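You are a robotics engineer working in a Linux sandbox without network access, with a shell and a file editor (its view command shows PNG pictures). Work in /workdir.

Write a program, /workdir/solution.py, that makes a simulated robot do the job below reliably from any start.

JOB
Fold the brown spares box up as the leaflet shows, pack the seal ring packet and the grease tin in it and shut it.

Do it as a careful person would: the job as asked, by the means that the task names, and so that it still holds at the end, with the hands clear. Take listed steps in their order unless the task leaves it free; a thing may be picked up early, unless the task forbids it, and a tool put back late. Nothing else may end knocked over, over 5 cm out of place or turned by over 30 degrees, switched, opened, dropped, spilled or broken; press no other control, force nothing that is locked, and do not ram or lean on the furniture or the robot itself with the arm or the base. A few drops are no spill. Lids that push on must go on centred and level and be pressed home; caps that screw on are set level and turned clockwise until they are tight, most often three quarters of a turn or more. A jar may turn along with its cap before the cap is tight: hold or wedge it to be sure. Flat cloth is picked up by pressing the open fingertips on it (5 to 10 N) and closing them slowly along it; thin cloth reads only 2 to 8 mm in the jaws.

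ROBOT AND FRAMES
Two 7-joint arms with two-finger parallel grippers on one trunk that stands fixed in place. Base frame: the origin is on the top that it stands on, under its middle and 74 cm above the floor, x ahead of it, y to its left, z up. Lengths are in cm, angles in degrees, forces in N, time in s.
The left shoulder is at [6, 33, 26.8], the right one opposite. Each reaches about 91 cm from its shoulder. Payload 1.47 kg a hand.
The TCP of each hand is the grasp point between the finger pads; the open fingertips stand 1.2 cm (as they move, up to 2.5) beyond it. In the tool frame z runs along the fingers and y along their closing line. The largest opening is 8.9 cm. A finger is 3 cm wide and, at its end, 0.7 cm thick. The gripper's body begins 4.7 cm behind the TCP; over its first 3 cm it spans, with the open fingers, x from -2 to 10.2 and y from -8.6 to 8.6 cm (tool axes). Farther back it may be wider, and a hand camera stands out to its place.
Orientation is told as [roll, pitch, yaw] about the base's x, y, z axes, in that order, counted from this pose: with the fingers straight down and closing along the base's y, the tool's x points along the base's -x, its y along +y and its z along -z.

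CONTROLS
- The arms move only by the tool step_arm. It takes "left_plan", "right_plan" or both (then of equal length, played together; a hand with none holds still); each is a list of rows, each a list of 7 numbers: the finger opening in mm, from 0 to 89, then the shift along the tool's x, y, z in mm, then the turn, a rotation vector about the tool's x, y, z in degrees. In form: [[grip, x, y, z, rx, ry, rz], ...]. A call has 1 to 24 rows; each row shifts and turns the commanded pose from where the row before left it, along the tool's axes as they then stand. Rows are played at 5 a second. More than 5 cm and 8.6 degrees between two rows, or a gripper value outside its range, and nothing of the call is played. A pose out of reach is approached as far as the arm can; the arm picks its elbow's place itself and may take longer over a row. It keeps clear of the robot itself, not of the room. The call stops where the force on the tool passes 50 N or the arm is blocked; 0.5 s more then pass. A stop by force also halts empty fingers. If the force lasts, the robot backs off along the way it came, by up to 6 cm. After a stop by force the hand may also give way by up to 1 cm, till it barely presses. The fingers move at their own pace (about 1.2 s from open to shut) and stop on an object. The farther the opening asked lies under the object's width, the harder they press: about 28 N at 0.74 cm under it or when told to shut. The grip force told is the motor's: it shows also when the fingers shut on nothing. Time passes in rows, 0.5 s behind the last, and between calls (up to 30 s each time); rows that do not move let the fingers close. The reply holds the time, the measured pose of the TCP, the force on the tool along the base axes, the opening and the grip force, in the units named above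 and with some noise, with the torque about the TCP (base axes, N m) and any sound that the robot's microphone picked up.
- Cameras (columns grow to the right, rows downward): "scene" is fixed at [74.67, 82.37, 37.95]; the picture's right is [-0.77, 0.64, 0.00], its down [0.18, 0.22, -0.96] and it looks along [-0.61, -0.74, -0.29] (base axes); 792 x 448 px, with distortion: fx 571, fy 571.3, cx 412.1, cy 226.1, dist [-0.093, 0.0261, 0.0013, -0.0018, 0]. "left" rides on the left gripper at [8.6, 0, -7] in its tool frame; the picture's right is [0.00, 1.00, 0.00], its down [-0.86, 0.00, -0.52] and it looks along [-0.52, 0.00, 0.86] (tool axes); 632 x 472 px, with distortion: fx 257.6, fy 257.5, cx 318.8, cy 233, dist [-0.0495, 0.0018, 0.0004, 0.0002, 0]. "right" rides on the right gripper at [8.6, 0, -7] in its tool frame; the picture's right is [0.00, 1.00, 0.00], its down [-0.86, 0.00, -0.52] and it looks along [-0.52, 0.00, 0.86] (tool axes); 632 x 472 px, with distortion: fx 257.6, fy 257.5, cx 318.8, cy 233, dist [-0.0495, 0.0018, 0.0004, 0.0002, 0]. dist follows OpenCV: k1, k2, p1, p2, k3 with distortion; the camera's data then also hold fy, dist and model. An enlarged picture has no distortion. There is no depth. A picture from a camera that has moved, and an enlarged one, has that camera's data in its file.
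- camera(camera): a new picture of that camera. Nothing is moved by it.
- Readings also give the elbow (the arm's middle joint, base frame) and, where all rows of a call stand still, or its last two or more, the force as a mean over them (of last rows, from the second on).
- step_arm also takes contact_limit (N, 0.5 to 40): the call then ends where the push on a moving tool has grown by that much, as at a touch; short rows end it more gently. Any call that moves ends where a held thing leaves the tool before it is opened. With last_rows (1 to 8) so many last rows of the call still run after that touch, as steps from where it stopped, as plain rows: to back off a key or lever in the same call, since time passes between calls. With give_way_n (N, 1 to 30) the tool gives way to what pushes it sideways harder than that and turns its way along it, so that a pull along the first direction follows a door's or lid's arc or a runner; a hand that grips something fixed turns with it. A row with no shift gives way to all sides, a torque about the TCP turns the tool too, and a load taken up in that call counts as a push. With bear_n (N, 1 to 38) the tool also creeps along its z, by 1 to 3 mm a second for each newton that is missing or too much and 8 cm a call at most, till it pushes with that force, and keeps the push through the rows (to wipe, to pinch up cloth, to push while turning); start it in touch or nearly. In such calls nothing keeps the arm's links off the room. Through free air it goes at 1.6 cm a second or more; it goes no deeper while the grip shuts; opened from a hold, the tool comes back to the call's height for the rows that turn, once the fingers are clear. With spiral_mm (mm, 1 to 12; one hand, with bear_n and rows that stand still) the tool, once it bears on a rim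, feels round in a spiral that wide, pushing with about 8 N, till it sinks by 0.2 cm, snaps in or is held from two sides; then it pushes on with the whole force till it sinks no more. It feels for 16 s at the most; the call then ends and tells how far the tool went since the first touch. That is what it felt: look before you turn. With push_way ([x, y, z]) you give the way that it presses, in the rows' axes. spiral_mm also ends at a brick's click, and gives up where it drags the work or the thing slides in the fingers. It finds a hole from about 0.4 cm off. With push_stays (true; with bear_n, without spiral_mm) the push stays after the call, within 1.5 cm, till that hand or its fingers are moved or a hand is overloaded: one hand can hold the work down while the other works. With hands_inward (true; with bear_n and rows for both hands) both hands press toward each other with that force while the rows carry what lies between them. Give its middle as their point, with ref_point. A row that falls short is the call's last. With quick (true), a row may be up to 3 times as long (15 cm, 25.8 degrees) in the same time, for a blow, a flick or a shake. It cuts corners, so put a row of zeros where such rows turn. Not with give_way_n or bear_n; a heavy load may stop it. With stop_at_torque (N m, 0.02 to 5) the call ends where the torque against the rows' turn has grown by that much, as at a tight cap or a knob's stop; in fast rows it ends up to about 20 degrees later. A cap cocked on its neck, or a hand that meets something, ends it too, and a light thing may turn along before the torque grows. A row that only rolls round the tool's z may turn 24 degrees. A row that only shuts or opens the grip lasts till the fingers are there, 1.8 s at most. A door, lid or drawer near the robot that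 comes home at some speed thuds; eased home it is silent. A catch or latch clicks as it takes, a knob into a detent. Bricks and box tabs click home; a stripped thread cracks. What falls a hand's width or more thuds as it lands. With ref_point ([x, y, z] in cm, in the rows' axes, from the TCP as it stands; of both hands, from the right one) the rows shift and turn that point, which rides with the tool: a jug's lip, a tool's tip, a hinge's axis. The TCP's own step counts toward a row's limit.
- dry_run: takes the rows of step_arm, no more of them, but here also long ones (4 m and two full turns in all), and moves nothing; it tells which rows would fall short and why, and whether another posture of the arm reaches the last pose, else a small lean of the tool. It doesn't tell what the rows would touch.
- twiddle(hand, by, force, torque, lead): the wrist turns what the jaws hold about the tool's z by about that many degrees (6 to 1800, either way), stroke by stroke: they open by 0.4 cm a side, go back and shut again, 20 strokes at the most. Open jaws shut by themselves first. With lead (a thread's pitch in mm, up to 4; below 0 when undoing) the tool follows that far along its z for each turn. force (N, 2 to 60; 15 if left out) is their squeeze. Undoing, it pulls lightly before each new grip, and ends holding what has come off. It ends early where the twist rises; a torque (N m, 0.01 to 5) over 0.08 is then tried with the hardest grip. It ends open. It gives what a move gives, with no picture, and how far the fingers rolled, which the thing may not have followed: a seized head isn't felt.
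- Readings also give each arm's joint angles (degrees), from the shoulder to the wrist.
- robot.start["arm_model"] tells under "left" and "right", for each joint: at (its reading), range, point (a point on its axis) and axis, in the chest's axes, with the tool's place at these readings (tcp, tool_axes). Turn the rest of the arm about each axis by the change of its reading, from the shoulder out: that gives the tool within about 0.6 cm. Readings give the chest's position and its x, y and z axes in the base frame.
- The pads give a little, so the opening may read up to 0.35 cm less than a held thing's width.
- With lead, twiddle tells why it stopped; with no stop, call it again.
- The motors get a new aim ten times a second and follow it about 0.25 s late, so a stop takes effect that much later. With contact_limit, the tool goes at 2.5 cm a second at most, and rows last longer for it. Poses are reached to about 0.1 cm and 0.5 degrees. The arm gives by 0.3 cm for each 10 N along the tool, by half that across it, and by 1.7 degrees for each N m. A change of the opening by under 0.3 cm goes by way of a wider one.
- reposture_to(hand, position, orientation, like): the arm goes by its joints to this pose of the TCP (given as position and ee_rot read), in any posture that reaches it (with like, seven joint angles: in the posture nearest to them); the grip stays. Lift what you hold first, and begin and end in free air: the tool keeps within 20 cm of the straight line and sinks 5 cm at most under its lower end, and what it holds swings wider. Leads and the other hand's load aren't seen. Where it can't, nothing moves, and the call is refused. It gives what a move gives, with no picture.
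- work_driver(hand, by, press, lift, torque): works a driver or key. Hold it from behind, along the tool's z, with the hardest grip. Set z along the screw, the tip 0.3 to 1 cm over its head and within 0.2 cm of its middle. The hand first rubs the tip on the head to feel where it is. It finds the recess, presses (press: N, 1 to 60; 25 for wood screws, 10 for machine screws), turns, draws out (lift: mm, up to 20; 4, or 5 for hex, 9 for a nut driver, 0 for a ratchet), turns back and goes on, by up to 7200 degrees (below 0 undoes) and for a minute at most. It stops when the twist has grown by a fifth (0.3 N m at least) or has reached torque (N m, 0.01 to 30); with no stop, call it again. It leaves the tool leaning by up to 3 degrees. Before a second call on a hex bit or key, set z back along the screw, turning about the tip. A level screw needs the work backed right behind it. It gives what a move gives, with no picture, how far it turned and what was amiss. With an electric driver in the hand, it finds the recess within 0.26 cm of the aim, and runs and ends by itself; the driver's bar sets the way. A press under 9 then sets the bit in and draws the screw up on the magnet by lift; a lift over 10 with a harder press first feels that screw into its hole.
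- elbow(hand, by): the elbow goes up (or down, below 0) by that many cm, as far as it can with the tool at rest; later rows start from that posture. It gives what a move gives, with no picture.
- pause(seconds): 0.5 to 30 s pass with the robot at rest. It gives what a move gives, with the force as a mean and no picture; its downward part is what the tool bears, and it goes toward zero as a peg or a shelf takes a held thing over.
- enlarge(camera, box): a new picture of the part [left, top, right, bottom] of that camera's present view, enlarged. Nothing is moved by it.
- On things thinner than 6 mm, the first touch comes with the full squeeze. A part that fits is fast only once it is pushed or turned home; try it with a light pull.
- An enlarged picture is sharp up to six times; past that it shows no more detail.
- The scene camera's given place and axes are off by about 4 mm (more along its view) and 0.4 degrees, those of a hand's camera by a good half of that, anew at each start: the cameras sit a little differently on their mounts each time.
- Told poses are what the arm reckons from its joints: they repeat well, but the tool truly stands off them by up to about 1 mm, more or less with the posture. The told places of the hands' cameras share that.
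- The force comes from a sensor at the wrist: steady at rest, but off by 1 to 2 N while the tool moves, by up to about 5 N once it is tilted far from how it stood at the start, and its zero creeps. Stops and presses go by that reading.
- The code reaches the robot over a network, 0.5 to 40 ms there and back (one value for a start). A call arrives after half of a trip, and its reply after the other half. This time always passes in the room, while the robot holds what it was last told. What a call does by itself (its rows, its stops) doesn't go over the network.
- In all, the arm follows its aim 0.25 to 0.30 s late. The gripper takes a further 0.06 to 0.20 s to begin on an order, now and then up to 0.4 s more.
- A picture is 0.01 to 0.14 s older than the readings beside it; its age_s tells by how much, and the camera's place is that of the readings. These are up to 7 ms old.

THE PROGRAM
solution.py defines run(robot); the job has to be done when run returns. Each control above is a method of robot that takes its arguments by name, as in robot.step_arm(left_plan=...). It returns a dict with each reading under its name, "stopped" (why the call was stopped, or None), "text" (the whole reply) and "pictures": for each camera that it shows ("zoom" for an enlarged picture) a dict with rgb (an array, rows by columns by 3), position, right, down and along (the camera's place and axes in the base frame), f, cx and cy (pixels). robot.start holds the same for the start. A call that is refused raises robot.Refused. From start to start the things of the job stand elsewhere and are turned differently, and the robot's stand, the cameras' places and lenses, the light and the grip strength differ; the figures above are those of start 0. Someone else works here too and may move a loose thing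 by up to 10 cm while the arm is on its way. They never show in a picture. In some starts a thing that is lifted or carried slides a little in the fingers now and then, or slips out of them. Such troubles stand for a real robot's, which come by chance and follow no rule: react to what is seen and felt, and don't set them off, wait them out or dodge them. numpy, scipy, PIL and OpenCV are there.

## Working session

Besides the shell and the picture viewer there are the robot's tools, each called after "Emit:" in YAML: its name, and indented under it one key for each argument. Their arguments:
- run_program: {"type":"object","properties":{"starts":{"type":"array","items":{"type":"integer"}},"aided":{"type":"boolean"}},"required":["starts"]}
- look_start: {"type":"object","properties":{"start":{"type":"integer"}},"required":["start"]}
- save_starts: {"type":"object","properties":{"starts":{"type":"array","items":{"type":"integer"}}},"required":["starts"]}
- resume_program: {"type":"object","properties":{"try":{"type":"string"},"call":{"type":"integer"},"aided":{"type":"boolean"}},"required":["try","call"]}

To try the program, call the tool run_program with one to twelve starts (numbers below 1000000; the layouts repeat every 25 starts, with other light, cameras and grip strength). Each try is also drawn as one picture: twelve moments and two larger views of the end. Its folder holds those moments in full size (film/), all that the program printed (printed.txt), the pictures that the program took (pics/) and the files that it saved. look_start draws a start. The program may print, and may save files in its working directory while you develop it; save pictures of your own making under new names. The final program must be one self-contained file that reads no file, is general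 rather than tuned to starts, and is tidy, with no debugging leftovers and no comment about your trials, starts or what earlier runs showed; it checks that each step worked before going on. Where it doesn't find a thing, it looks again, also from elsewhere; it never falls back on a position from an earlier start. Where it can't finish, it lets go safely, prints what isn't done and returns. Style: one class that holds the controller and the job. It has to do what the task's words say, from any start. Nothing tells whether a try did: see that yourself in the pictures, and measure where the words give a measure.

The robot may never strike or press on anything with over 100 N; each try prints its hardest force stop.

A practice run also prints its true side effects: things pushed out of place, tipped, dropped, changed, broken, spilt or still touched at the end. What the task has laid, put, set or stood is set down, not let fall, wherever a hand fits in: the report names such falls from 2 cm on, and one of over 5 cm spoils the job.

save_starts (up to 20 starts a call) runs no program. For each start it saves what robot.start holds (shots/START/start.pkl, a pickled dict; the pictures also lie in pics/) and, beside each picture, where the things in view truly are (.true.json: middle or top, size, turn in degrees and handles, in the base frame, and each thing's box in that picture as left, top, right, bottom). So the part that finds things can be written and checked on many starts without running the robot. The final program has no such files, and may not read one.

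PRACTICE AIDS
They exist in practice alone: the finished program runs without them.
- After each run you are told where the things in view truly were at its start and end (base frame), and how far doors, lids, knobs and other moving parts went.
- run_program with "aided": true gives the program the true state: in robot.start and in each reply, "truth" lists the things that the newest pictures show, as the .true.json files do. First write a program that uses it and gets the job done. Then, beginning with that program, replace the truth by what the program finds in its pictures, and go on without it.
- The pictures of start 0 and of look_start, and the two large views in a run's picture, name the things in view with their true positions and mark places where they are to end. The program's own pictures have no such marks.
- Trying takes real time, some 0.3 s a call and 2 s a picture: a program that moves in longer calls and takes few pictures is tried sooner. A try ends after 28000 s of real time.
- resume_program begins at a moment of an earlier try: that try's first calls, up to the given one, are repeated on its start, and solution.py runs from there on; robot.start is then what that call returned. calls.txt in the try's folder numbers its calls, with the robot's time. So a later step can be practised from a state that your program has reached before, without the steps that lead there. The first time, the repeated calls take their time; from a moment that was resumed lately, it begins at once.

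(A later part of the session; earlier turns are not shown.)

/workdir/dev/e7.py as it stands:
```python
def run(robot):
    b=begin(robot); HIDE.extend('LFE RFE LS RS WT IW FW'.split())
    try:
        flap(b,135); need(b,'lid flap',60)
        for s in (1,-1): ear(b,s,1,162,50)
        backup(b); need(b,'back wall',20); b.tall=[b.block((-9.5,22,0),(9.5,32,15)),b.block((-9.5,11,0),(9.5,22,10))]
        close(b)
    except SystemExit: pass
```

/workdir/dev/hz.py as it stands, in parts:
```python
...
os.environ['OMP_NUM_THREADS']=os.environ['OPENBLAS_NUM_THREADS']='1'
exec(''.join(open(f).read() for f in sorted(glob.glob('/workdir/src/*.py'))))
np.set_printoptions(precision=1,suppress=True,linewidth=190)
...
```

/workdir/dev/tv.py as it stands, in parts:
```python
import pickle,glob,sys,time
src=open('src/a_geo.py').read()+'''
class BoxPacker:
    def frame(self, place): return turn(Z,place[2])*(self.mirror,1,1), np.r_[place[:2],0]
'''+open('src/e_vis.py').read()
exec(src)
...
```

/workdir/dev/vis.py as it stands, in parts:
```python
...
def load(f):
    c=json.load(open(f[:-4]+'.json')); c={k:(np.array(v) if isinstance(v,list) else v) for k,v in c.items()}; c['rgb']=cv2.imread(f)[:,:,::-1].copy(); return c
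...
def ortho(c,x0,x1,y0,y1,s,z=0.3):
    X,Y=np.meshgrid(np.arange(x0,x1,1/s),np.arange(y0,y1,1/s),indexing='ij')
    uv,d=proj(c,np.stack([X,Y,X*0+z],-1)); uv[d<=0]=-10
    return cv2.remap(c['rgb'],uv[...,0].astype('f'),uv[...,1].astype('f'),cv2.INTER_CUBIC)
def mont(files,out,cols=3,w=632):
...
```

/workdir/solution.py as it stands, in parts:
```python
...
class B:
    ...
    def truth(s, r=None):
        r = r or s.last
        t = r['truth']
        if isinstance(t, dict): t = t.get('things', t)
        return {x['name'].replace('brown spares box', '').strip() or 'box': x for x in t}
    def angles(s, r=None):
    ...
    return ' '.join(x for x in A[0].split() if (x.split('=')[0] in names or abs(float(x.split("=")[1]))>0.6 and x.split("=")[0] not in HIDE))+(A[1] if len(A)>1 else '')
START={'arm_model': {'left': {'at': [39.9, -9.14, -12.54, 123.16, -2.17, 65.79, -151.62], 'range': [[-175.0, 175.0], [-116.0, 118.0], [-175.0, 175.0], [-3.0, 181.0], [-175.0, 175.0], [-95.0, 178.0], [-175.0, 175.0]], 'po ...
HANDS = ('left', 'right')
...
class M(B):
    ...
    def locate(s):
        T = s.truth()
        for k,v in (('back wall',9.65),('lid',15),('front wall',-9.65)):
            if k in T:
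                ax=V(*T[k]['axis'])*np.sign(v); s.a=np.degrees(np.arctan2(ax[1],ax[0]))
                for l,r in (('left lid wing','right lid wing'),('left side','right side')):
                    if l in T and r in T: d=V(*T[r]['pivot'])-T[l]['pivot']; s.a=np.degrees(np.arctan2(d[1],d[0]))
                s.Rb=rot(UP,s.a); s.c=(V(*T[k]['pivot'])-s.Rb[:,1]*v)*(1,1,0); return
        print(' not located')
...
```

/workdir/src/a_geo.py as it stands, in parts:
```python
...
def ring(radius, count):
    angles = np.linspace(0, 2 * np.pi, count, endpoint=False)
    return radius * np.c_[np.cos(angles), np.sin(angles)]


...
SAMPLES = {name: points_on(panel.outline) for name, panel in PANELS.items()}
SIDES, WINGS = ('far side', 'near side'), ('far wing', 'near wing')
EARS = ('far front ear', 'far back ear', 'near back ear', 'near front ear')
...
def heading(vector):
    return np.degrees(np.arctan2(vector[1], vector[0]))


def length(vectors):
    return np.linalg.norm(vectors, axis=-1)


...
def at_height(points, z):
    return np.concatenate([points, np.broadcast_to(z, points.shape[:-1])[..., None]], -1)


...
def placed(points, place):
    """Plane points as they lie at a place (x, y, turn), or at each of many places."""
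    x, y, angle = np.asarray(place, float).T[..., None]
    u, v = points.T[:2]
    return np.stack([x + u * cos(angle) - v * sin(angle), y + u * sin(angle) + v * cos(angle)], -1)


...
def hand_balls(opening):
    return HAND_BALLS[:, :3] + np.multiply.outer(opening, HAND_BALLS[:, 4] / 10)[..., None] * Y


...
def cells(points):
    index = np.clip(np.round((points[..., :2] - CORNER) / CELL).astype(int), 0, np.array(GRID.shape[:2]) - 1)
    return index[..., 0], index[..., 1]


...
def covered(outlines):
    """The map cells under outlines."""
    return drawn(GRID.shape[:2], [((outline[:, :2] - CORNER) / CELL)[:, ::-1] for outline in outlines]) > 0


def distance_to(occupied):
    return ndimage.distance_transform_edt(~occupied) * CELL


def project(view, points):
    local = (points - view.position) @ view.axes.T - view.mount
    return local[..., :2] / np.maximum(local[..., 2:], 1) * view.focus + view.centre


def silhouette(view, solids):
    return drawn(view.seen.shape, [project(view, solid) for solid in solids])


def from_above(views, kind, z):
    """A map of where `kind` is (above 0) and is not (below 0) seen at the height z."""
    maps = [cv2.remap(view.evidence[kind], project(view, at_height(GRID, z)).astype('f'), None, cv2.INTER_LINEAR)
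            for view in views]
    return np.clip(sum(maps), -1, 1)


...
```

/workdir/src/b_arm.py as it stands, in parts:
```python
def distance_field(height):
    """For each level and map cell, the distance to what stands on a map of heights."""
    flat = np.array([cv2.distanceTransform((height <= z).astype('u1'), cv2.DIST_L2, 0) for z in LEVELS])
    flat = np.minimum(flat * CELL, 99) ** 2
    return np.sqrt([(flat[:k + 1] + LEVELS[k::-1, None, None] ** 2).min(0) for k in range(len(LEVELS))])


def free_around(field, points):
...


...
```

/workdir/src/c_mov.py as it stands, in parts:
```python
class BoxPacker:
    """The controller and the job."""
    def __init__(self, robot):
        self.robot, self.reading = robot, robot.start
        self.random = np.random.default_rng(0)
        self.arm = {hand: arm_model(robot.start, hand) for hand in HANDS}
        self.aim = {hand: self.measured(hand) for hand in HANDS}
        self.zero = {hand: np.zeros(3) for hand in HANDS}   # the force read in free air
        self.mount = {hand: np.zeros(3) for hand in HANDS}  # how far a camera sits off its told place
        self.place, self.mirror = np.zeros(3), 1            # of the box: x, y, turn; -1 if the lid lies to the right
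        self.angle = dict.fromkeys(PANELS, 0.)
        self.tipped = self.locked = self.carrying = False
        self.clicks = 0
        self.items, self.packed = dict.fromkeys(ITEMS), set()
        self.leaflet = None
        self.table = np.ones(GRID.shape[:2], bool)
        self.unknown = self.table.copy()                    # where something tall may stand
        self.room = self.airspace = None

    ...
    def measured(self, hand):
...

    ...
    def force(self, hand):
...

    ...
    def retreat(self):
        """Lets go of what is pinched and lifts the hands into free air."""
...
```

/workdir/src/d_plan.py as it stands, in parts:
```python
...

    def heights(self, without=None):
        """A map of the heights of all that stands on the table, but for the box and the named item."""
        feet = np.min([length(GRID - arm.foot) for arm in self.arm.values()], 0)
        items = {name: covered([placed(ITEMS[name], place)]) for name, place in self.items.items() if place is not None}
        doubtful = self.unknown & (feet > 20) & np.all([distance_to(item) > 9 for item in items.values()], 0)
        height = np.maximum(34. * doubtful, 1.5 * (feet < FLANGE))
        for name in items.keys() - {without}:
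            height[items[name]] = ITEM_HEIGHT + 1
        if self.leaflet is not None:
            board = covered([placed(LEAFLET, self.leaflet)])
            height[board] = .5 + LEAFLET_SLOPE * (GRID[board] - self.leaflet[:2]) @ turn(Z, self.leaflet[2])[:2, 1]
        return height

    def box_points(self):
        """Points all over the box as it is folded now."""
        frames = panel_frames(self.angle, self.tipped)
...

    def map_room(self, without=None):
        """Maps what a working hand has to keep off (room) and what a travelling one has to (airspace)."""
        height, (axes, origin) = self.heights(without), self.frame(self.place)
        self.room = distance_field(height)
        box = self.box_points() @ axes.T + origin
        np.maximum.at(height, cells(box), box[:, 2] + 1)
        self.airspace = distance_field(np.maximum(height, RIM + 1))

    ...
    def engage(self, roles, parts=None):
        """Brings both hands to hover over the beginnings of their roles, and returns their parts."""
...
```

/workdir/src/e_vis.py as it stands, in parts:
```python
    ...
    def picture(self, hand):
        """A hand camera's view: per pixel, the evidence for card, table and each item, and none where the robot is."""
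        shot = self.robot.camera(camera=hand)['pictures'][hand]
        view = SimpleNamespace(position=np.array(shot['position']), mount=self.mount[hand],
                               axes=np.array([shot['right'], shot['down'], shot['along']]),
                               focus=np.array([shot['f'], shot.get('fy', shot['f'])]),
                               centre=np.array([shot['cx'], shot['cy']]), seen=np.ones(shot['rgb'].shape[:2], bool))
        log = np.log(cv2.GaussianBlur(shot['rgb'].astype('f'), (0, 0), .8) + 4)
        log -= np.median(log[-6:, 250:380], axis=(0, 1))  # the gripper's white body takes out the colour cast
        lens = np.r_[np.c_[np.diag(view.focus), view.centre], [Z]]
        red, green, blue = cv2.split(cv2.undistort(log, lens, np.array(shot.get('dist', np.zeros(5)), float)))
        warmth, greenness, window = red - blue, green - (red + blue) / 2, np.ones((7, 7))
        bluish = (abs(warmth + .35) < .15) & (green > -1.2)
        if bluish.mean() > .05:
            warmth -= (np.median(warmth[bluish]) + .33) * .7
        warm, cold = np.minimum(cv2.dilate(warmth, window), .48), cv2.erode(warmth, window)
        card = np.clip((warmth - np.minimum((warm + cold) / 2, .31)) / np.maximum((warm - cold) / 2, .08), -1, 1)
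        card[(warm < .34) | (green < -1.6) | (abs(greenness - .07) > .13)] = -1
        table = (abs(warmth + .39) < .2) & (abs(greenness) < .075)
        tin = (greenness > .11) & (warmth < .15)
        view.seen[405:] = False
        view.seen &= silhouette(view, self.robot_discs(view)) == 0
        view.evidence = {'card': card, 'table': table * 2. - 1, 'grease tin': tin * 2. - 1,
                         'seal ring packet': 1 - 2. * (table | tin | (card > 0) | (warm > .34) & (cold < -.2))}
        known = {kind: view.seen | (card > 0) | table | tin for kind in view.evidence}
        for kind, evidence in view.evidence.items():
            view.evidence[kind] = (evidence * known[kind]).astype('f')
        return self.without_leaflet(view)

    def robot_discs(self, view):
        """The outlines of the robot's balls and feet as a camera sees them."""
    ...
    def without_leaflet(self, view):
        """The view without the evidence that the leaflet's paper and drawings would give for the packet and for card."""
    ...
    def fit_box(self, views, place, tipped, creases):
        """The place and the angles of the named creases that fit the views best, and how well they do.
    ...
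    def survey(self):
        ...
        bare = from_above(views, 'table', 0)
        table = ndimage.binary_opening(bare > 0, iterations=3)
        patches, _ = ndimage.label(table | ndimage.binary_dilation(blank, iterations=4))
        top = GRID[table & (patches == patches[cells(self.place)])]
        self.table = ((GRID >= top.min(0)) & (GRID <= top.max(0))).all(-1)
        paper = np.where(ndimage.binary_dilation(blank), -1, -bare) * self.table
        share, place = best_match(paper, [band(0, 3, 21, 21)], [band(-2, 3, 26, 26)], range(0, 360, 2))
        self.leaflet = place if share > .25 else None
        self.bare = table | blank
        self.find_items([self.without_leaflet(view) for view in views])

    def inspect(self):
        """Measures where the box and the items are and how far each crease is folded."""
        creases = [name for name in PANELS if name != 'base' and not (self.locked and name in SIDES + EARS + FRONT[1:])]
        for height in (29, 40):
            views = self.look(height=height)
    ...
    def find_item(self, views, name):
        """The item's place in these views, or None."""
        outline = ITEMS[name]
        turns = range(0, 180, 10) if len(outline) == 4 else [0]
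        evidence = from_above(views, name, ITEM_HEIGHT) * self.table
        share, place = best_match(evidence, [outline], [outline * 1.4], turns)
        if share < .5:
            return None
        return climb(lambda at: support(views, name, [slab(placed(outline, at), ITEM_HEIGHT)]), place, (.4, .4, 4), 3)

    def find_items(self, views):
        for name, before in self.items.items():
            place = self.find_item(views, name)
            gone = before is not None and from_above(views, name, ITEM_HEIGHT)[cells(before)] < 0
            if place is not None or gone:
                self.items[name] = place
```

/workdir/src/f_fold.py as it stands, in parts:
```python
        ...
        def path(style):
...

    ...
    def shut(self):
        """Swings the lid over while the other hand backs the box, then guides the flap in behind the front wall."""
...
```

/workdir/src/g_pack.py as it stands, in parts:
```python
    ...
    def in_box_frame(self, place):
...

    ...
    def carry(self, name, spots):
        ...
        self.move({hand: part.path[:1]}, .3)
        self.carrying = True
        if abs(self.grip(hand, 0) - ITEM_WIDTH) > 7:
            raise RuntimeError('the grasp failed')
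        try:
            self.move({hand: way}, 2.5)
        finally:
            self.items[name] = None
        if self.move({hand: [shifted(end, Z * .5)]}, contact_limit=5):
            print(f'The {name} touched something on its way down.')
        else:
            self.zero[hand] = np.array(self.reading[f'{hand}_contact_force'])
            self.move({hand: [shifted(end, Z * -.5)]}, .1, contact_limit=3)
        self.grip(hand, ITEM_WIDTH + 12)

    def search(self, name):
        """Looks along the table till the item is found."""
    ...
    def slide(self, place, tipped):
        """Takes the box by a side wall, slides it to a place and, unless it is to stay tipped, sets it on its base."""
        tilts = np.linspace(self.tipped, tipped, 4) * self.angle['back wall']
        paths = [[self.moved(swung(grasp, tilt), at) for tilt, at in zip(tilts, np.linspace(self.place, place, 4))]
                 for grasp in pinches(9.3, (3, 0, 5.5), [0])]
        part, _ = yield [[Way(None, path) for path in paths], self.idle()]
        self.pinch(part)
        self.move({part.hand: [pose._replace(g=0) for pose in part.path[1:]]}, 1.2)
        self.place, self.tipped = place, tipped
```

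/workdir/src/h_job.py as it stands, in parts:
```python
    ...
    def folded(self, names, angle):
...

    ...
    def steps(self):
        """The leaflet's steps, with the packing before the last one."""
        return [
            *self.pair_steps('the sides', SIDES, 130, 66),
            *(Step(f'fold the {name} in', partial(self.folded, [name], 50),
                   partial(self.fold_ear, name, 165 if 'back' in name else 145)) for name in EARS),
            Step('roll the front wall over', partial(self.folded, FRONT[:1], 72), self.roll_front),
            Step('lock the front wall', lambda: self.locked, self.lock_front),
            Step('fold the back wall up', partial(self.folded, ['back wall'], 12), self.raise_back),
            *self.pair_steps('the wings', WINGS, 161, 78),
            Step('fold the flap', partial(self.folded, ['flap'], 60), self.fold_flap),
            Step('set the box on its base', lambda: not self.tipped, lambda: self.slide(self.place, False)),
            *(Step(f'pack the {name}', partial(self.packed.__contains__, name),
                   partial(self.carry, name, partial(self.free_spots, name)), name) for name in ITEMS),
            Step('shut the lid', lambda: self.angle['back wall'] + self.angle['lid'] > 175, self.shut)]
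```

```bash
cd /workdir; python3 dev/tv.py | grep -v '^ ' | sed 's/{.*}//' | cut -c1-260; python3 - <<'EOF'
import pickle,glob,sys,numpy as np,cv2
sys.path.insert(0,'dev'); from vis import *
ims=[]
for d in sorted(glob.glob('runs/048*')):
    V=pickle.load(open(d+'/views.pkl','rb'))
    o=[ortho({k:(np.array(x) if isinstance(x,list) else x) for k,x in list(v['pictures'].values())[0].items()},-35,65,-80,80,2.7) for v in V]
    a=o[2].copy(); a[:,:216]=o[3][:,:216]; b=o[0].copy(); b[:,:216]=o[1][:,:216]; a[155:]=b[155:]
    ims.append(a[:,:,::-1].copy())
mont(ims,'/tmp/a.png',3,432)
EOF
```

```text
start0 1.8s [-0.1  -0.05  0.38]  [array([ -0.05,  -0.1 , 181.  ]), array([ 0. , -0.1, 32. ])] [-11.  24.  92.] None [-31.  -42.5] [31.5 79.5] 0.99
start15 1.6s [0.1  0.1  0.38]  [array([0.1, 0. , 0. ]), array([  0.05,   0.  , -99.  ])] [-17.  -23.5  86. ] None [-37. -77.] [27. 53.] 0.95
start18 1.6s [ -0.3   -0.1  359.88]  [array([ -0.45,   0.05, 180.  ]), array([ -0.4 ,  -0.05, 160.  ])] [ 34.5  -7.  258. ] [44.1, -8.8, 13.3] [ -7. -80.] [62. 47.] 0.97
start24 1.6s [  0.05  -0.1  360.12]  [array([ 36.2, -98.7, 111. ]), array([-0.05, -0.1 , 21.  ])] [ 27.    5.5 270. ] [36.7, 5.4, 13.3] [-12. -58.] [57.  71.5] 0.94
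start6 1.6s [0.  0.1 0. ]  [array([  0.1,   0. , 181. ]), array([  0. ,   0.1, 181. ])] [-6.5 10.  90. ] None [-28. -52.] [42.  78.5] 0.99
start7 1.6s [ 0.   -0.1  -0.12]  [array([ 0. , -0.1,  0. ]), array([ -0.1,  -0.2, 175.5])] [-12.5   8.5  76. ] None [-35.5 -42.5] [31.5 79.5] 0.95
```

View /tmp/a.png

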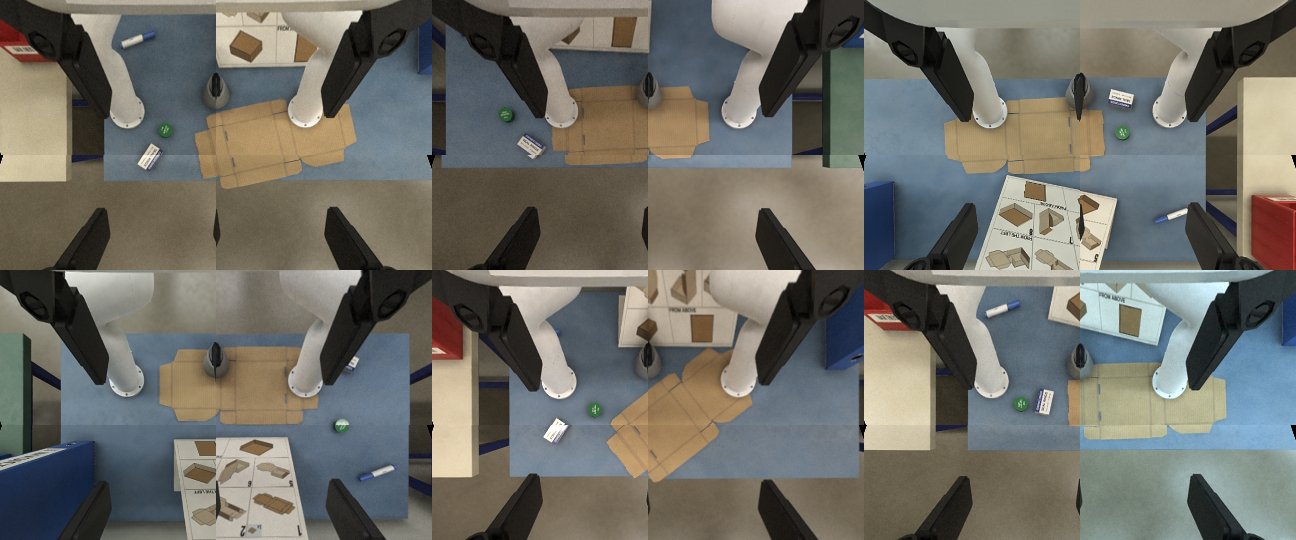

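```bash
cd /workdir; cat >> src/g_pack.py <<'EOF'
    def supported(self, places):
        return self.table[cells(places[..., None, :2] + ring(6, 4))].all(-1)

    def better_place(self, step, room):
        """A place of the box where the arms have clearly more room for a step than here, or None."""
        here, best = self.place, (room + .5, None)
        square = 90 - 90 * self.mirror
        places = np.array(list(product(np.arange(9.5, 27, 1.5), range(-30, 31, 3), square + np.arange(-24, 25, 6))))
        cost = abs(places - (23, -3 * self.mirror, square)) @ (.5, .3, .05) + abs(places - here) @ (.1, .1, .02)
        field = distance_field(self.heights(ITEMS))

        def room_for(points, radii):
            spots = at_height(placed(points * (self.mirror, 1, 1), places), points[:, 2])
            return (free_around(field, spots) - radii).min(1)

        fits = self.supported(places + (1, 0, 0)) & (free_around(field, at_height(places[:, :2], 2)) > 0)
        fits &= room_for(self.box_points()[::7] + 2 * Z, 0) > 2
        for ways in next(step.action()):
            fits &= np.any([np.all([room_for(hand_balls(pose.g) @ pose.R.T + pose.p, RADII[HAND]) > ENOUGH
                                    for pose in way.path if pose.p[2] < 30] + [fits], 0) for way in ways] or [fits], 0)
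        places, cost = places[fits], cost[fits]
        for _ in places[:16]:
            self.place = places[cost.argmin()]
            self.map_room()
            room = self.plan(next(step.action()))[0]
            cost += np.interp(abs(places - self.place) @ (.5, .3, .1), (0, .1, 2), (99, min(3, AMPLE - room), 0))
            if room > best[0]:
                best = room, self.place
            if room > 2 * ENOUGH:
                break
        self.place = here
        self.map_room()
        return best[1]

    def parking(self, name, swept):
        """Places on the bare table where an item is handy, and out of the box's way."""
        others = [placed(ITEMS[other], place) for other, place in self.items.items() if other != name and place is not None]
        feet = np.min([length(GRID - foot) for foot in [(0, 0)] + [arm.foot for arm in self.arm.values()]], 0)
        free = np.min([distance_to(swept) - 2, distance_to(covered(others) | ~self.table) - 1, distance_to(~self.bare),
                       feet - 10], 0) - ITEMS[name].max()
        merit = np.minimum(free, 3) - length(GRID - (25, self.items[name][1])) / 8
        spot = GRID.reshape(-1, 2)[merit.argmax()]
        return [self.in_box_frame(np.r_[spot, yaw]) for yaw in (0, 90, 180, 270)]

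    def move_box(self, place):
        """Clears the items out of the way and brings the box to a place."""
        outline = self.box_points() * (self.mirror, 1, 1)
        swept = covered([placed(outline, at) for at in np.linspace(self.place, place, 5)])
        free = distance_to(swept)

        def clear(name):
            at = self.items[name]
            return at is None or name in self.packed or free[cells(placed(ITEMS[name], at))].min() > 2

        for name in ITEMS:
            self.fulfil(Step(f'set the {name} aside', partial(clear, name),
                             partial(self.carry, name, partial(self.parking, name, swept)), name))
        action = partial(self.slide, place, self.tipped) if self.folded(SIDES, 66) else partial(self.drag, place)
        self.fulfil(Step('move the box', lambda: (abs(self.place - place) < (1, 1.5, 4)).all(), action), tries=9)

EOF
cat >> src/h_job.py <<'EOF'
    def attempt(self, step, may_move):
        """Gets ready for a step, makes sure that nothing has been moved meanwhile, and carries it out."""
        for _ in range(4):
            if step.item:
                self.search(step.item)
            self.map_room([step.item])
            action = step.action()
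            roles = next(action)
            room, parts = self.plan(roles)
            if may_move and (room < 1.3 * ENOUGH or not self.supported(self.place)):
                may_move, place = False, self.better_place(step, room if self.supported(self.place) else -9)
                if place is not None:
                    self.move_box(place)
                    continue
            parts = self.engage(roles, parts)
            if self.undisturbed(step.item):
                self.descend(parts)
                with suppress(StopIteration):
                    action.send(parts)
                return
        raise RuntimeError('things do not stay in place')

    def fulfil(self, step, tries=4, may_move=False):
        """Repeats a step till the pictures show that it is done."""
        while not step.done():
            if not tries:
                raise RuntimeError(f'could not {step.label}')
            tries -= 1
            try:
                self.attempt(step, may_move)
            except (RuntimeError, self.robot.Refused) as trouble:
                print(f'Trying to {step.label}: {trouble}.')
            self.retreat()
            self.inspect()

    def run(self):
        steps, rounds = self.steps(), Counter()
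        try:
            self.retreat()
            self.survey()
            while step := next((step for step in steps if not step.done()), None):
                rounds[step.label] += 1
                self.fulfil(step, 4 * (rounds[step.label] <= 3), may_move=not step.item)
            print('The box is folded, packed and shut.')
        except (RuntimeError, self.robot.Refused) as trouble:
            with suppress(RuntimeError, self.robot.Refused):
                self.retreat()
            print(f'Stopped: {trouble}. Not done:', '; '.join(step.label for step in steps if not step.done()))


def run(robot):
    BoxPacker(robot).run()
EOF
python3 - <<'EOF'
def edit(f,*pairs):
    s=open('/workdir/src/'+f).read()
    for a,b in pairs:
        assert a in s,a
        s=s.replace(a,b)
    open('/workdir/src/'+f,'w').write(s)
open('/workdir/dev/ed.py','w').write('''def edit(f,*pairs):
    f=f if '/' in f else 'src/'+f
    s=open('/workdir/'+f).read()
    for a,b in zip(pairs[::2],pairs[1::2]):
        assert a in s,a
        s=s.replace(a,b)
    open('/workdir/'+f,'w').write(s)
def method(f,name,new):
    import re
    s=open('/workdir/src/'+f).read()
    m=re.search(r'^( *)def '+name+r'\\(.*?(?=^\\1(def |# ----)|^class |^def |\\Z)',s,re.S|re.M); assert m,name
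    open('/workdir/src/'+f,'w').write(s[:m.start()]+new+s[m.end():])
''')
edit('d_plan.py',("def heights(self, without=None):","def heights(self, without):"),("the named item.","the named items."),("items.keys() - {without}","items.keys() - set(without)"),("map_room(self, without=None)","map_room(self, without=())"))
edit('g_pack.py',("""self.supported(places + (1, 0, 0)) & (free_around(field, at_height(places[:, :2], 2)) > 0)
        fits &= room_for(self.box_points()[::7] + 2 * Z, 0) > 2""","self.supported(places + X) & (room_for(self.box_points()[::7] + 2 * Z, 0) > 2)"))
edit('e_vis.py',("""        view.seen[405:] = False
        view.seen &= silhouette(view, self.robot_discs(view)) == 0
        view.evidence = {'card': card, 'table': table * 2. - 1, 'grease tin': tin * 2. - 1,
                         'seal ring packet': 1 - 2. * (table | tin | (card > 0) | (warm > .34) & (cold < -.2))}
        known = {kind: view.seen | (card > 0) | table | tin for kind in view.evidence}
        for kind, evidence in view.evidence.items():
            view.evidence[kind] = (evidence * known[kind]).astype('f')
""","""        coloured = table | tin | (card > 0) | (warm > .34) & (cold < -.2)
        view.seen[405:] = False
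        view.seen = view.seen & (silhouette(view, self.robot_discs(view)) == 0) | coloured
        evidence = {'card': card, 'table': table * 2. - 1, 'grease tin': tin * 2. - 1,
                    'seal ring packet': np.where(coloured, -1, green > -.6)}
        view.evidence = {kind: (values * view.seen).astype('f') for kind, values in evidence.items()}
"""),
("        self.bare = table | blank\n        self.find_items([self.without_leaflet(view) for view in views])\n",
"""        self.find_items([self.without_leaflet(view) for view in views])
        items = covered([placed(ITEMS[name] * 1.6, place) for name, place in self.items.items() if place is not None])
        self.bare = ndimage.binary_closing(table | blank | items, iterations=2)
        beside = self.table.any(1, keepdims=True) & (abs(GRID[..., 1]) > 40)
        self.unknown = ndimage.binary_opening(~self.bare, iterations=5) & beside
"""),
("""        if share < .5:
            return None""","""        if share < .6:
            return None"""),
("""            gone = before is not None and from_above(views, name, ITEM_HEIGHT)[cells(before)] < 0
            if place is not None or gone:
                self.items[name] = place
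""","""            if place is not None:
                self.items[name] = place
                self.packed.discard(name)
                if self.locked and abs(self.in_box_frame(place)[:2]).max() < 7:
                    self.packed.add(name)
            elif before is not None and name not in self.packed and from_above(views, 'table', 0)[cells(before)] > 0:
                self.items[name] = None

    def undisturbed(self, item):
        \"\"\"Whether a glance shows the box, and the item to be taken, where they were. If not, they are found anew.\"\"\"
        views = [self.picture(hand) for hand in HANDS]
        place = self.fit_box(views, self.place, self.tipped, [])[1][0]
        if (abs(place - self.place) > (1, 1, 4)).any():
            self.inspect()
            return False
        if item is None:
            return True
        before, self.items[item] = self.items[item], self.find_item(views, item)
        return self.items[item] is not None and length(self.items[item][:2] - before[:2]) < .4
"""))
EOF
cat > dev/dbg.py <<'EOF'

import pickle, time, base64, zlib, builtins, traceback
np.set_printoptions(precision=1, suppress=True, linewidth=200)
def print(*a):
    with open('log.txt', 'a') as f: builtins.print(*a, file=f)
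def short(n): return {'flap':'FL','front wall':'FW','far wing':'fG','near wing':'nG'}.get(n) or ''.join(w[0] if w in('far','near') else w[0].upper() for w in n.split())
KEEP='mount place mirror angle tipped locked clicks items packed leaflet table unknown bare'.split()
class Counting:
    def __init__(s, robot, n): s.r, s.n, s.truth, s.shots = robot, n, {}, []; s.start, s.Refused = robot.start, robot.Refused
    def __getattr__(s, name):
        def call(**kw):
            s.n += 1
            try: r = getattr(s.r, name)(**kw)
            except s.Refused as e: print('   refused', name, kw.get('hand'), str(e)[:70]); raise
            t = r.get('truth') or []
            for x in (t.get('things') if isinstance(t, dict) else t): s.truth[x['name'].replace('brown spares box', '').strip() or 'box'] = x
            if r.get('stopped') and 'contact_limit' not in kw: print('   STOP', s.n, name, r['stopped'][:80])
            if 'short' in r['text']: print('   SHORT', s.n, [l[-75:] for l in r['text'].split('\n') if 'short' in l][:1])
            for l in r['text'].split('\n'):
                if 'heard' in l: print('   ', l)
            if name == 'camera': s.shots.append(r['pictures'][kw['camera']])
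            return r
        return call
class Dbg(BoxPacker):
    def __init__(s, robot):
        st = pickle.loads(zlib.decompress(base64.b64decode(STATE))) if STATE else None
        r = Counting(robot, st['n'] if st else 0)
        if st: r.start = {**st['start'], **st['reading'], **{k:v for k,v in robot.start.items() if k!='arm_model'}}
        BoxPacker.__init__(s, r); s.inside = False; s.t0=time.time()
        if st: s.__dict__.update(st['state'])
        s.resumed = bool(st)
    def true_angles(s):
        T = s.robot.truth; m = {'far': 'right', 'near': 'left'} if s.mirror > 0 else {'far': 'left', 'near': 'right'}
        name = lambda n: ' '.join(m.get(w, {'wing': 'lid wing', 'flap': 'lid flap'}.get(w, w)) for w in n.split())
        return {n: T[name(n)]['now'] for n in PANELS if name(n) in T}
    def true_place(s):
        T = s.robot.truth
        if 'back wall' not in T: return np.full(3, np.nan)
        a = heading(T['back wall']['axis']); a = (a + 90) % 360 - 90
        return np.r_[placed(np.array([[0, -9.65]]), np.r_[T['back wall']['pivot'][:2], a])[0], a]
    def report(s):
        A = s.true_angles(); T = s.robot.truth; old = getattr(s, 'old', {})
        show = [n for n in PANELS if n != 'base' and (abs(A.get(n, s.angle[n]) - old.get(n, (0,0))[0]) > 3 or abs(s.angle[n] - old.get(n, (0,0))[1]) > 6)]
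        s.old = {**old, **{n: (A.get(n, s.angle[n]), s.angle[n]) for n in show}}
        items = [n[0] + ('?' if p is None else str(p[:2] - T[n]['centre'][:2])) for n, p in s.items.items() if p is None or n in T and length(p[:2] - T[n]['centre'][:2]) > .5]
        print('  #%d t%.0f' % (s.robot.n, s.reading['t']), s.place, 'err', s.place - s.true_place(), 'TIP' * s.tipped + ('tilt%d' % T['box']['tilt'] if T.get('box', {}).get('tilt') else ''), ' '.join('%s=%.0f/%.0f' % (short(n), s.angle[n], A.get(n, np.nan)) for n in show), *items)
        keep = lambda d: {k: v for k, v in d.items() if k not in ('pictures', 'truth')}
        open('s%d.st' % s.robot.n, 'wb').write(base64.b64encode(zlib.compress(pickle.dumps(dict(n=s.robot.n, start=keep(s.robot.start), reading=keep(s.reading), truth=T, state={k: getattr(s, k, None) for k in KEEP})))))
    def survey(s):
        if s.resumed: return
        BoxPacker.survey(s); print('table', GRID[s.table].min(0), GRID[s.table].max(0), 'leaflet', s.leaflet, list(s.items.values())); s.report()
    def inspect(s):
        s.inside = False; prior = pickle.loads(pickle.dumps({k: getattr(s, k, None) for k in KEEP}))
        try: BoxPacker.inspect(s)
        finally:
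            s.report()
            shots=[{**x,'rgb':cv2.imencode('.jpg',x['rgb'],[cv2.IMWRITE_JPEG_QUALITY,97,cv2.IMWRITE_JPEG_SAMPLING_FACTOR,cv2.IMWRITE_JPEG_SAMPLING_FACTOR_444])[1]} for x in s.robot.shots[-2:]]; s.robot.shots.clear()
            open('v%d.vw' % s.robot.n, 'wb').write(zlib.compress(pickle.dumps(dict(prior=prior, shots=shots, angles=s.true_angles(), place=s.true_place()))))
    def attempt(s, step, may_move):
        if step.label == UNTIL: raise SystemExit
        print(step.label.upper()); s.label = step.label; BoxPacker.attempt(s, step, may_move)
    def plan(s, *a):
        r = BoxPacker.plan(s, *a); s.last_room = r[0]; return r
    def better_place(s, step, room):
        t = time.time(); p = BoxPacker.better_place(s, step, room); print('  room %.1f -> ' % room, p, '%.1f %.0fs' % (s.last_room, time.time() - t)); return p
    def undisturbed(s, item):
        r = BoxPacker.undisturbed(s, item)
        if not r: print('  disturbed')
        return r
    def descend(s, parts):
        print('  room %.1f' % s.last_room, [(p.hand[0], p.style[0] if isinstance(p.style,tuple) and callable(p.style[-1]) else p.style) for p in parts]); BoxPacker.descend(s, parts); s.inside = True; s.seen = s.true_angles()
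    def move(s, paths, *a, **kw):
        try: return BoxPacker.move(s, paths, *a, **kw)
        finally:
            if s.inside:
                A = s.true_angles(); ch = [n for n in A if abs(A[n] - s.seen.get(n, 0)) > 2]; s.seen.update({n: A[n] for n in ch})
                print('     .', s.robot.n, *[h[0] + str(s.force(h)) for h in HANDS if h in paths or length(s.force(h)) > 2], *['g%.1f' % s.measured(h).g for h in paths if s.measured(h).g > 1], ' '.join('%s=%.0f' % (short(n), A[n]) for n in ch), s.true_place() - s.place if A else '', 'tilt%d' % s.robot.truth['box']['tilt'] if s.robot.truth.get('box', {}).get('tilt') else '')
def run(robot):
    b = Dbg(robot)
    try: b.run()
    except SystemExit: pass
    except Exception: print(traceback.format_exc()[-900:])
    print('END t%.0f real %.0f cpu %.0f'%(b.reading['t'],time.time()-b.t0,time.process_time()))
EOF
cat > dev/mk <<'EOF'
#!/bin/bash
# dev/mk [until-label] [state-file]   |   dev/mk final
cd /workdir; cat src/*.py > solution.py
if [ "$1" != final ]; then echo "UNTIL='$1'; STATE='$( [ -n "$2" ] && cat $2)'" >> solution.py; cat dev/dbg.py >> solution.py; fi
python3 -m py_compile solution.py
EOF
cat > dev/l <<'EOF'
#!/bin/bash
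# dev/l [run] [v]
cd /workdir; d=${1:+runs/$1}; d=${d:-$(ls -d runs/* | tail -1)}
if [ -n "$2" ]; then cat $d/log.txt; else grep -v '^     \.' $d/log.txt; fi | sed -E 's/\[ +/[/g; s/ +\]/]/g; s/([^ ]) +/\1 /g; s/np.float64//g; s/, None//g'"; s/'//g"
EOF
bash dev/mk; wc solution.py
```

```text
 1370  9184 75524 solution.py
```

Emit:
run_program:
  starts: [10]
  aided: true

```text
start 10: the program ran to its end; ended at 307 s after 205 calls; force stops 0; side effects: none; picture: runs/049_start10/film.png
truly, at the start (base frame, cm): brown spares box middle [23.7, 7.5, 0.2], turned 1.0 degrees; seal ring packet middle [24.5, -26.1, 0.9], turned 120.0 degrees; brown spares box inside top [23.7, 7.7, 0.3], turned 1.0 degrees; grease tin middle [11.6, -23.1, 0.9], turned -118.0 degrees; brown spares box right side middle [35.6, 7.7, 0.2], turned to 0.0 degrees (shut 90.0, open 0.0); brown spares box right front ear middle [35.7, -4.6, 0.2], turned to -0.0 degrees (shut 90.0, open 0.0); brown spares box right back ear middle [35.4, 19.9, 0.2], turned to 0.0 degrees (shut 90.0, open 0.0); brown spares box front wall middle [23.9, -4.8, 0.2], turned to -0.0 degrees (shut 90.0, open 0.0); brown spares box back wall middle [23.6, 19.9, 0.2], turned to -0.0 degrees (shut 90.0, open 0.0); brown spares box wall top middle [23.9, -7.8, 0.2], turned to -0.0 degrees (shut 90.0, open 0.0); brown spares box inner wall middle [24.0, -10.7, 0.2], turned to -0.0 degrees (shut 90.0, open 0.0); brown spares box right lid wing middle [34.2, 32.1, 0.2], turned to 0.0 degrees (shut 90.0, open 0.0); brown spares box lid middle [23.5, 31.7, 0.2], turned to 0.0 degrees (shut 90.0, open 0.0); brown spares box left side middle [11.9, 7.4, 0.2], turned to 0.0 degrees (shut 90.0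, open 0.0); brown spares box left front ear middle [12.1, -4.9, 0.2], turned to -0.0 degrees (shut 90.0, open 0.0); brown spares box left back ear middle [11.8, 19.6, 0.2], turned to 0.0 degrees (shut 90.0, open 0.0)
truly, at the end (base frame, cm): brown spares box middle [23.7, 7.5, 0.2], turned 1.0 degrees; seal ring packet middle [24.5, -26.1, 0.9], turned 120.0 degrees; brown spares box inside top [23.7, 7.7, 0.3], turned 1.0 degrees; grease tin middle [11.6, -23.1, 0.9], turned -118.0 degrees; brown spares box right lid wing middle [34.2, 32.1, 0.2], turned to 0.0 degrees (shut 90.0, open 0.0); brown spares box left front ear middle [12.1, -4.9, 0.2], turned to -0.0 degrees (shut 90.0, open 0.0); brown spares box left side middle [11.9, 7.4, 0.2], turned to 0.0 degrees (shut 90.0, open 0.0); brown spares box right back ear middle [35.4, 19.9, 0.2], turned to 0.0 degrees (shut 90.0, open 0.0); brown spares box front wall middle [23.9, -4.8, 0.2], turned to -0.0 degrees (shut 90.0, open 0.0); brown spares box wall top middle [23.9, -7.8, 0.2], turned to -0.0 degrees (shut 90.0, open 0.0); brown spares box inner wall middle [24.0, -10.7, 0.2], turned to -0.0 degrees (shut 90.0, open 0.0); brown spares box lid middle [23.5, 31.7, 0.2], turned to 0.0 degrees (shut 90.0, open 0.0); brown spares box back wall middle [23.6, 19.9, 0.2], turned to -0.0 degrees (shut 90.0, open 0.0); brown spares box left back ear middle [11.8, 19.6, 0.2], turned to 0.0 degrees (shut 90.0, open 0.0); brown spares box lid flap middle [23.3, 43.0, 0.2], turned to 0.0 degrees (shut 90.0, open 0.0); brown spares box right front ear middle [35.7, -4.6, 0.2], turned to -0.0 degrees (shut 90.0, open 0.0)
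truly, parts that move: brown spares box right side turns from 90 (shut) to 0 (open) degrees: 0 at the start, 0 to 0 on the way, 0 at the end; brown spares box right front ear turns from 90 (shut) to 0 (open) degrees: -0 at the start, -0 to -0 on the way, -0 at the end; brown spares box right back ear turns from 90 (shut) to 0 (open) degrees: 0 at the start, 0 to 0 on the way, 0 at the end; brown spares box front wall turns from 90 (shut) to 0 (open) degrees: -0 at the start, -0 to -0 on the way, -0 at the end; brown spares box back wall turns from 90 (shut) to 0 (open) degrees: -0 at the start, -0 to -0 on the way, -0 at the end; brown spares box wall top turns from 90 (shut) to 0 (open) degrees: -0 at the start, -0 to -0 on the way, -0 at the end; brown spares box inner wall turns from 90 (shut) to 0 (open) degrees: -0 at the start, -0 to -0 on the way, -0 at the end; brown spares box right lid wing turns from 90 (shut) to 0 (open) degrees: 0 at the start, 0 to 0 on the way, 0 at the end
```

```bash
cd /workdir; bash dev/l | head -120
```

```text
table [-32.5 -52.] [37. 77.5] leaflet [-10. 10. 90.] [array([24.7, -26.2, 120.]), array([11.6, -23.1, 5.])]
  #16 t27 [23.9 7.5 0.5] err [0.2 -0.1 -0.1] 
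START THE CREASES OF THE SIDES
  #31 t52 [23.9 7.5 0.5] err [0.2 -0.1 -0.1] 
  disturbed
  #45 t70 [23.9 7.5 0.5] err [0.2 -0.1 -0.1] 
  disturbed
  #57 t85 [23.8 7.5 0.6] err [0.1 -0. 0.1] 
  disturbed
  #69 t100 [23.8 7.5 0.4] err [0.1 -0. -0.2] 
  disturbed
Trying to start the creases of the sides: things do not stay in place.
  #71 t100 [23.8 7.5 0.4] err [0.1 -0. -0.2] 
START THE CREASES OF THE SIDES
  #83 t116 [23.8 7.5 0.4] err [0.1 -0. -0.2] 
  disturbed
  #94 t130 [23.8 7.5 0.4] err [0.1 -0. -0.2] fS=6/0
  disturbed
  #106 t145 [23.8 7.5 0.4] err [0.1 -0. -0.2] 
  disturbed
  #117 t160 [23.8 7.5 0.4] err [0.1 -0. -0.2] 
  disturbed
Trying to start the creases of the sides: things do not stay in place.
  #119 t160 [23.8 7.6 0.4] err [0.1 0. -0.2] 
START THE CREASES OF THE SIDES
  #131 t180 [23.8 7.6 0.4] err [0.1 0. -0.2] nBE=7/0
  disturbed
  #141 t198 [23.8 7.6 0.6] err [0.1 0. 0.1] 
  disturbed
  #151 t215 [23.8 7.6 0.5] err [0.1 0. -0.1] 
  disturbed
  #161 t233 [23.8 7.6 0.5] err [0.1 0. -0.1] 
  disturbed
Trying to start the creases of the sides: things do not stay in place.
  #163 t233 [23.8 7.6 0.5] err [0.1 0. -0.1] 
START THE CREASES OF THE SIDES
  #173 t251 [23.8 7.6 0.5] err [0.1 0. -0.1] 
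  disturbed
  #183 t269 [23.8 7.6 0.5] err [0.1 0. -0.1] 
  disturbed
  #193 t287 [23.8 7.6 0.5] err [0.1 0. -0.1] 
  disturbed
  #203 t306 [23.8 7.6 0.5] err [0.1 0. -0.1] 
  disturbed
Trying to start the creases of the sides: things do not stay in place.
  #205 t306 [23.8 7.6 0.5] err [0.1 0. -0.1] 
Stopped: could not start the creases of the sides. Not done: start the creases of the sides; raise the sides; fold the far side upright; fold the near side upright; fold the far front ear in; fold the far back ear in; fold the near back ear in; fold the near front ear in; roll the front wall over; lock the front wall; fold the back wall up; start the creases of the wings; raise the wings; fold the far wing upright; fold the near wing upright; fold the flap; pack the seal ring packet; pack the grease tin; shut the lid
END t306 real 286 cpu 39
```

```bash
cd /workdir; ls runs/049_start10/pics/*.png | head -12 | xargs -n1 basename | tr '\n' ' '; python3 dev/vis.py 4 380 $(ls runs/049_start10/pics/*.png | sed -n '8,11p')
```

```text
000_left.png 000_right.png 000_scene.png 008_left.png 009_right.png 018_left.png 019_right.png 029_left.png 030_right.png 037_left.png 038_right.png 048_left.png 
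```

View /tmp/a.png

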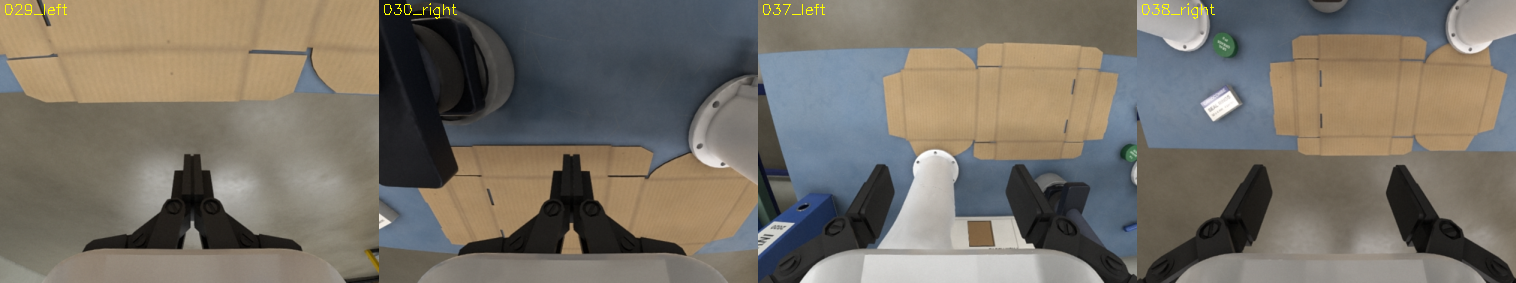

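```bash
cd /workdir; python3 - <<'EOF'
exec(open('dev/ed.py').read())
edit('e_vis.py',"""        log -= np.median(log[-6:, 250:380], axis=(0, 1))  # the gripper's white body takes out the colour cast
""","""        log -= self.white.setdefault(hand, white_of(log))
""","""        bluish = (abs(warmth + .35) < .15) & (green > -1.2)
        if bluish.mean() > .05:
            warmth -= (np.median(warmth[bluish]) + .33) * .7
""","")
edit('a_geo.py',"def project(view","""def white_of(log):
    \"\"\"A hand camera's colour cast, from its gripper's white body and the blue table, in a picture's logarithm.\"\"\"
    white = np.median(log[-6:, 250:380], axis=(0, 1))
    red, green, blue = cv2.split(log - white)
    table = (red - blue)[(abs(red - blue + .35) < .18) & (green > -1.2)]
    return white + (X - Z) * (.35 * (np.median(table) + .33) if table.size > .05 * red.size else 0)


def project(view""")
edit('c_mov.py',"        self.place, self.mirror = np","        self.white = {}                                     # each camera's colour cast\n        self.place, self.mirror = np")
EOF
bash dev/mk
```

```text
(no output)
```

Emit:
run_program:
  starts: [10]
  aided: true

```text
start 10: the program ran to its end; ended at 238 s after 133 calls; force stops 0; side effects: none; picture: runs/050_start10/film.png
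truly, at the start (base frame, cm): brown spares box middle [23.7, 7.5, 0.2], turned 1.0 degrees; seal ring packet middle [24.5, -26.1, 0.9], turned 120.0 degrees; brown spares box inside top [23.7, 7.7, 0.3], turned 1.0 degrees; grease tin middle [11.6, -23.1, 0.9], turned -118.0 degrees; brown spares box right side middle [35.6, 7.7, 0.2], turned to 0.0 degrees (shut 90.0, open 0.0); brown spares box right front ear middle [35.7, -4.6, 0.2], turned to -0.0 degrees (shut 90.0, open 0.0); brown spares box right back ear middle [35.4, 19.9, 0.2], turned to 0.0 degrees (shut 90.0, open 0.0); brown spares box front wall middle [23.9, -4.8, 0.2], turned to -0.0 degrees (shut 90.0, open 0.0); brown spares box back wall middle [23.6, 19.9, 0.2], turned to -0.0 degrees (shut 90.0, open 0.0); brown spares box wall top middle [23.9, -7.8, 0.2], turned to -0.0 degrees (shut 90.0, open 0.0); brown spares box inner wall middle [24.0, -10.7, 0.2], turned to -0.0 degrees (shut 90.0, open 0.0); brown spares box right lid wing middle [34.2, 32.1, 0.2], turned to 0.0 degrees (shut 90.0, open 0.0); brown spares box lid middle [23.5, 31.7, 0.2], turned to 0.0 degrees (shut 90.0, open 0.0); brown spares box left side middle [11.9, 7.4, 0.2], turned to 0.0 degrees (shut 90.0, open 0.0); brown spares box left front ear middle [12.1, -4.9, 0.2], turned to -0.0 degrees (shut 90.0, open 0.0); brown spares box left back ear middle [11.8, 19.6, 0.2], turned to 0.0 degrees (shut 90.0, open 0.0)
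truly, at the end (base frame, cm): brown spares box middle [23.6, 7.7, 0.2], turned 0.0 degrees; seal ring packet middle [24.5, -26.1, 0.9], turned 120.0 degrees; brown spares box inside top [23.6, 7.9, 0.3], turned 0.0 degrees; grease tin middle [11.6, -23.1, 0.9], turned -118.0 degrees; brown spares box back wall middle [23.7, 20.1, 0.2], turned to 0.0 degrees (shut 90.0, open 0.0); brown spares box right side middle [33.5, 7.7, 2.7], turned to 72.6 degrees (shut 90.0, open 0.0); brown spares box left side middle [13.7, 7.8, 2.7], turned to 75.3 degrees (shut 90.0, open 0.0); brown spares box right back ear middle [33.6, 19.9, 2.7], turned to -0.0 degrees (shut 90.0, open 0.0); brown spares box left back ear middle [13.8, 20.1, 2.7], turned to 0.0 degrees (shut 90.0, open 0.0); brown spares box right front ear middle [30.6, -2.0, 3.6], turned to 82.6 degrees (shut 90.0, open 0.0); brown spares box front wall middle [23.5, -4.6, 0.2], turned to 0.1 degrees (shut 90.0, open 0.0); brown spares box lid middle [23.8, 31.9, 0.2], turned to -0.0 degrees (shut 90.0, open 0.0); brown spares box left front ear middle [13.6, -4.4, 2.7], turned to 0.0 degrees (shut 90.0, open 0.0); brown spares box wall top middle [23.4, -7.6, 0.2], turned to 0.0 degrees (shut 90.0, open 0.0); brown spares box right lid wing middle [34.5, 32.1, 0.2], turned to 0.0 degrees (shut 90.0, open 0.0); brown spares box left lid wing middle [13.0, 32.3, 0.2], turned to 0.4 degrees (shut 90.0, open 0.0)
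truly, parts that move: brown spares box right side turns from 90 (shut) to 0 (open) degrees: 0 at the start, 0 to 130.2 on the way, 72.6 at the end; brown spares box right front ear turns from 90 (shut) to 0 (open) degrees: -0 at the start, -0 to 145.1 on the way, 82.6 at the end; brown spares box right back ear turns from 90 (shut) to 0 (open) degrees: 0 at the start, 0 to 0 on the way, -0 at the end; brown spares box front wall turns from 90 (shut) to 0 (open) degrees: -0 at the start, -0 to 0.2 on the way, 0.1 at the end; brown spares box back wall turns from 90 (shut) to 0 (open) degrees: -0 at the start, -0.4 to 0.1 on the way, 0 at the end; brown spares box wall top turns from 90 (shut) to 0 (open) degrees: -0 at the start, -0 to 0.1 on the way, 0 at the end; brown spares box inner wall turns from 90 (shut) to 0 (open) degrees: -0 at the start, -0 to -0 on the way, 0 at the end; brown spares box right lid wing turns from 90 (shut) to 0 (open) degrees: 0 at the start, 0 to 0 on the way, 0 at the end
```

```bash
cd /workdir; bash dev/l | cut -c1-200 | head -90
```

```text
table [-32.5 -52.] [37. 77.5] leaflet [-10. 10. 90.] [array([24.7, -26.2, 119.]), array([11.6, -23.1, -0.5])]
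  #16 t27 [23.9 7.5 0.5] err [0.2 -0.1 -0.1] 
START THE CREASES OF THE SIDES
  room 2.8 [(l, (4, 180, 0)), (r, (4, 0, 0))]
  #42 t68 [23.3 7.6 0.4] err [0.1 -0.1 -0.2] fS=20/19 nS=13/13
RAISE THE SIDES
  room 2.8 [(l, (4, 0, 0)), (r, (4, 0, 0))]
  #60 t111 [23.4 7.6 0.1] err [-0.1 -0. -0.4] fS=48/51 nS=46/46
FOLD THE FAR SIDE UPRIGHT
  room 2.8 [(l, (7.5, 0, 0)), (r)]
  #85 t154 [23.4 7.6 0.5] err [0.2 -0. -0.1] fS=78/76
FOLD THE NEAR SIDE UPRIGHT
  room 2.4 [(r, (7.5, 180, 0)), (l)]
  #106 t193 [23.8 7.8 -0.5] err [0.3 -0. 0.1] nS=72/75
FOLD THE FAR FRONT EAR IN
  room 2.8 [(r, ((0, 0), 0, 0)), (l)]
   refused reposture_to right it found no way there; nothing moved
   refused reposture_to right it found no way there; nothing moved
   refused reposture_to right it found no way there; nothing moved
   refused reposture_to right it found no way there; nothing moved
  #132 t237 [23.8 7.8 -0.5] err [0.3 -0. 0.1] fS=79/73 fFE=83/83
Stopped: the arms find no way there. Not done: fold the far back ear in; fold the near back ear in; fold the near front ear in; roll the front wall over; lock the front wall; fold the back wall up; st
END t238 real 248 cpu 17
```

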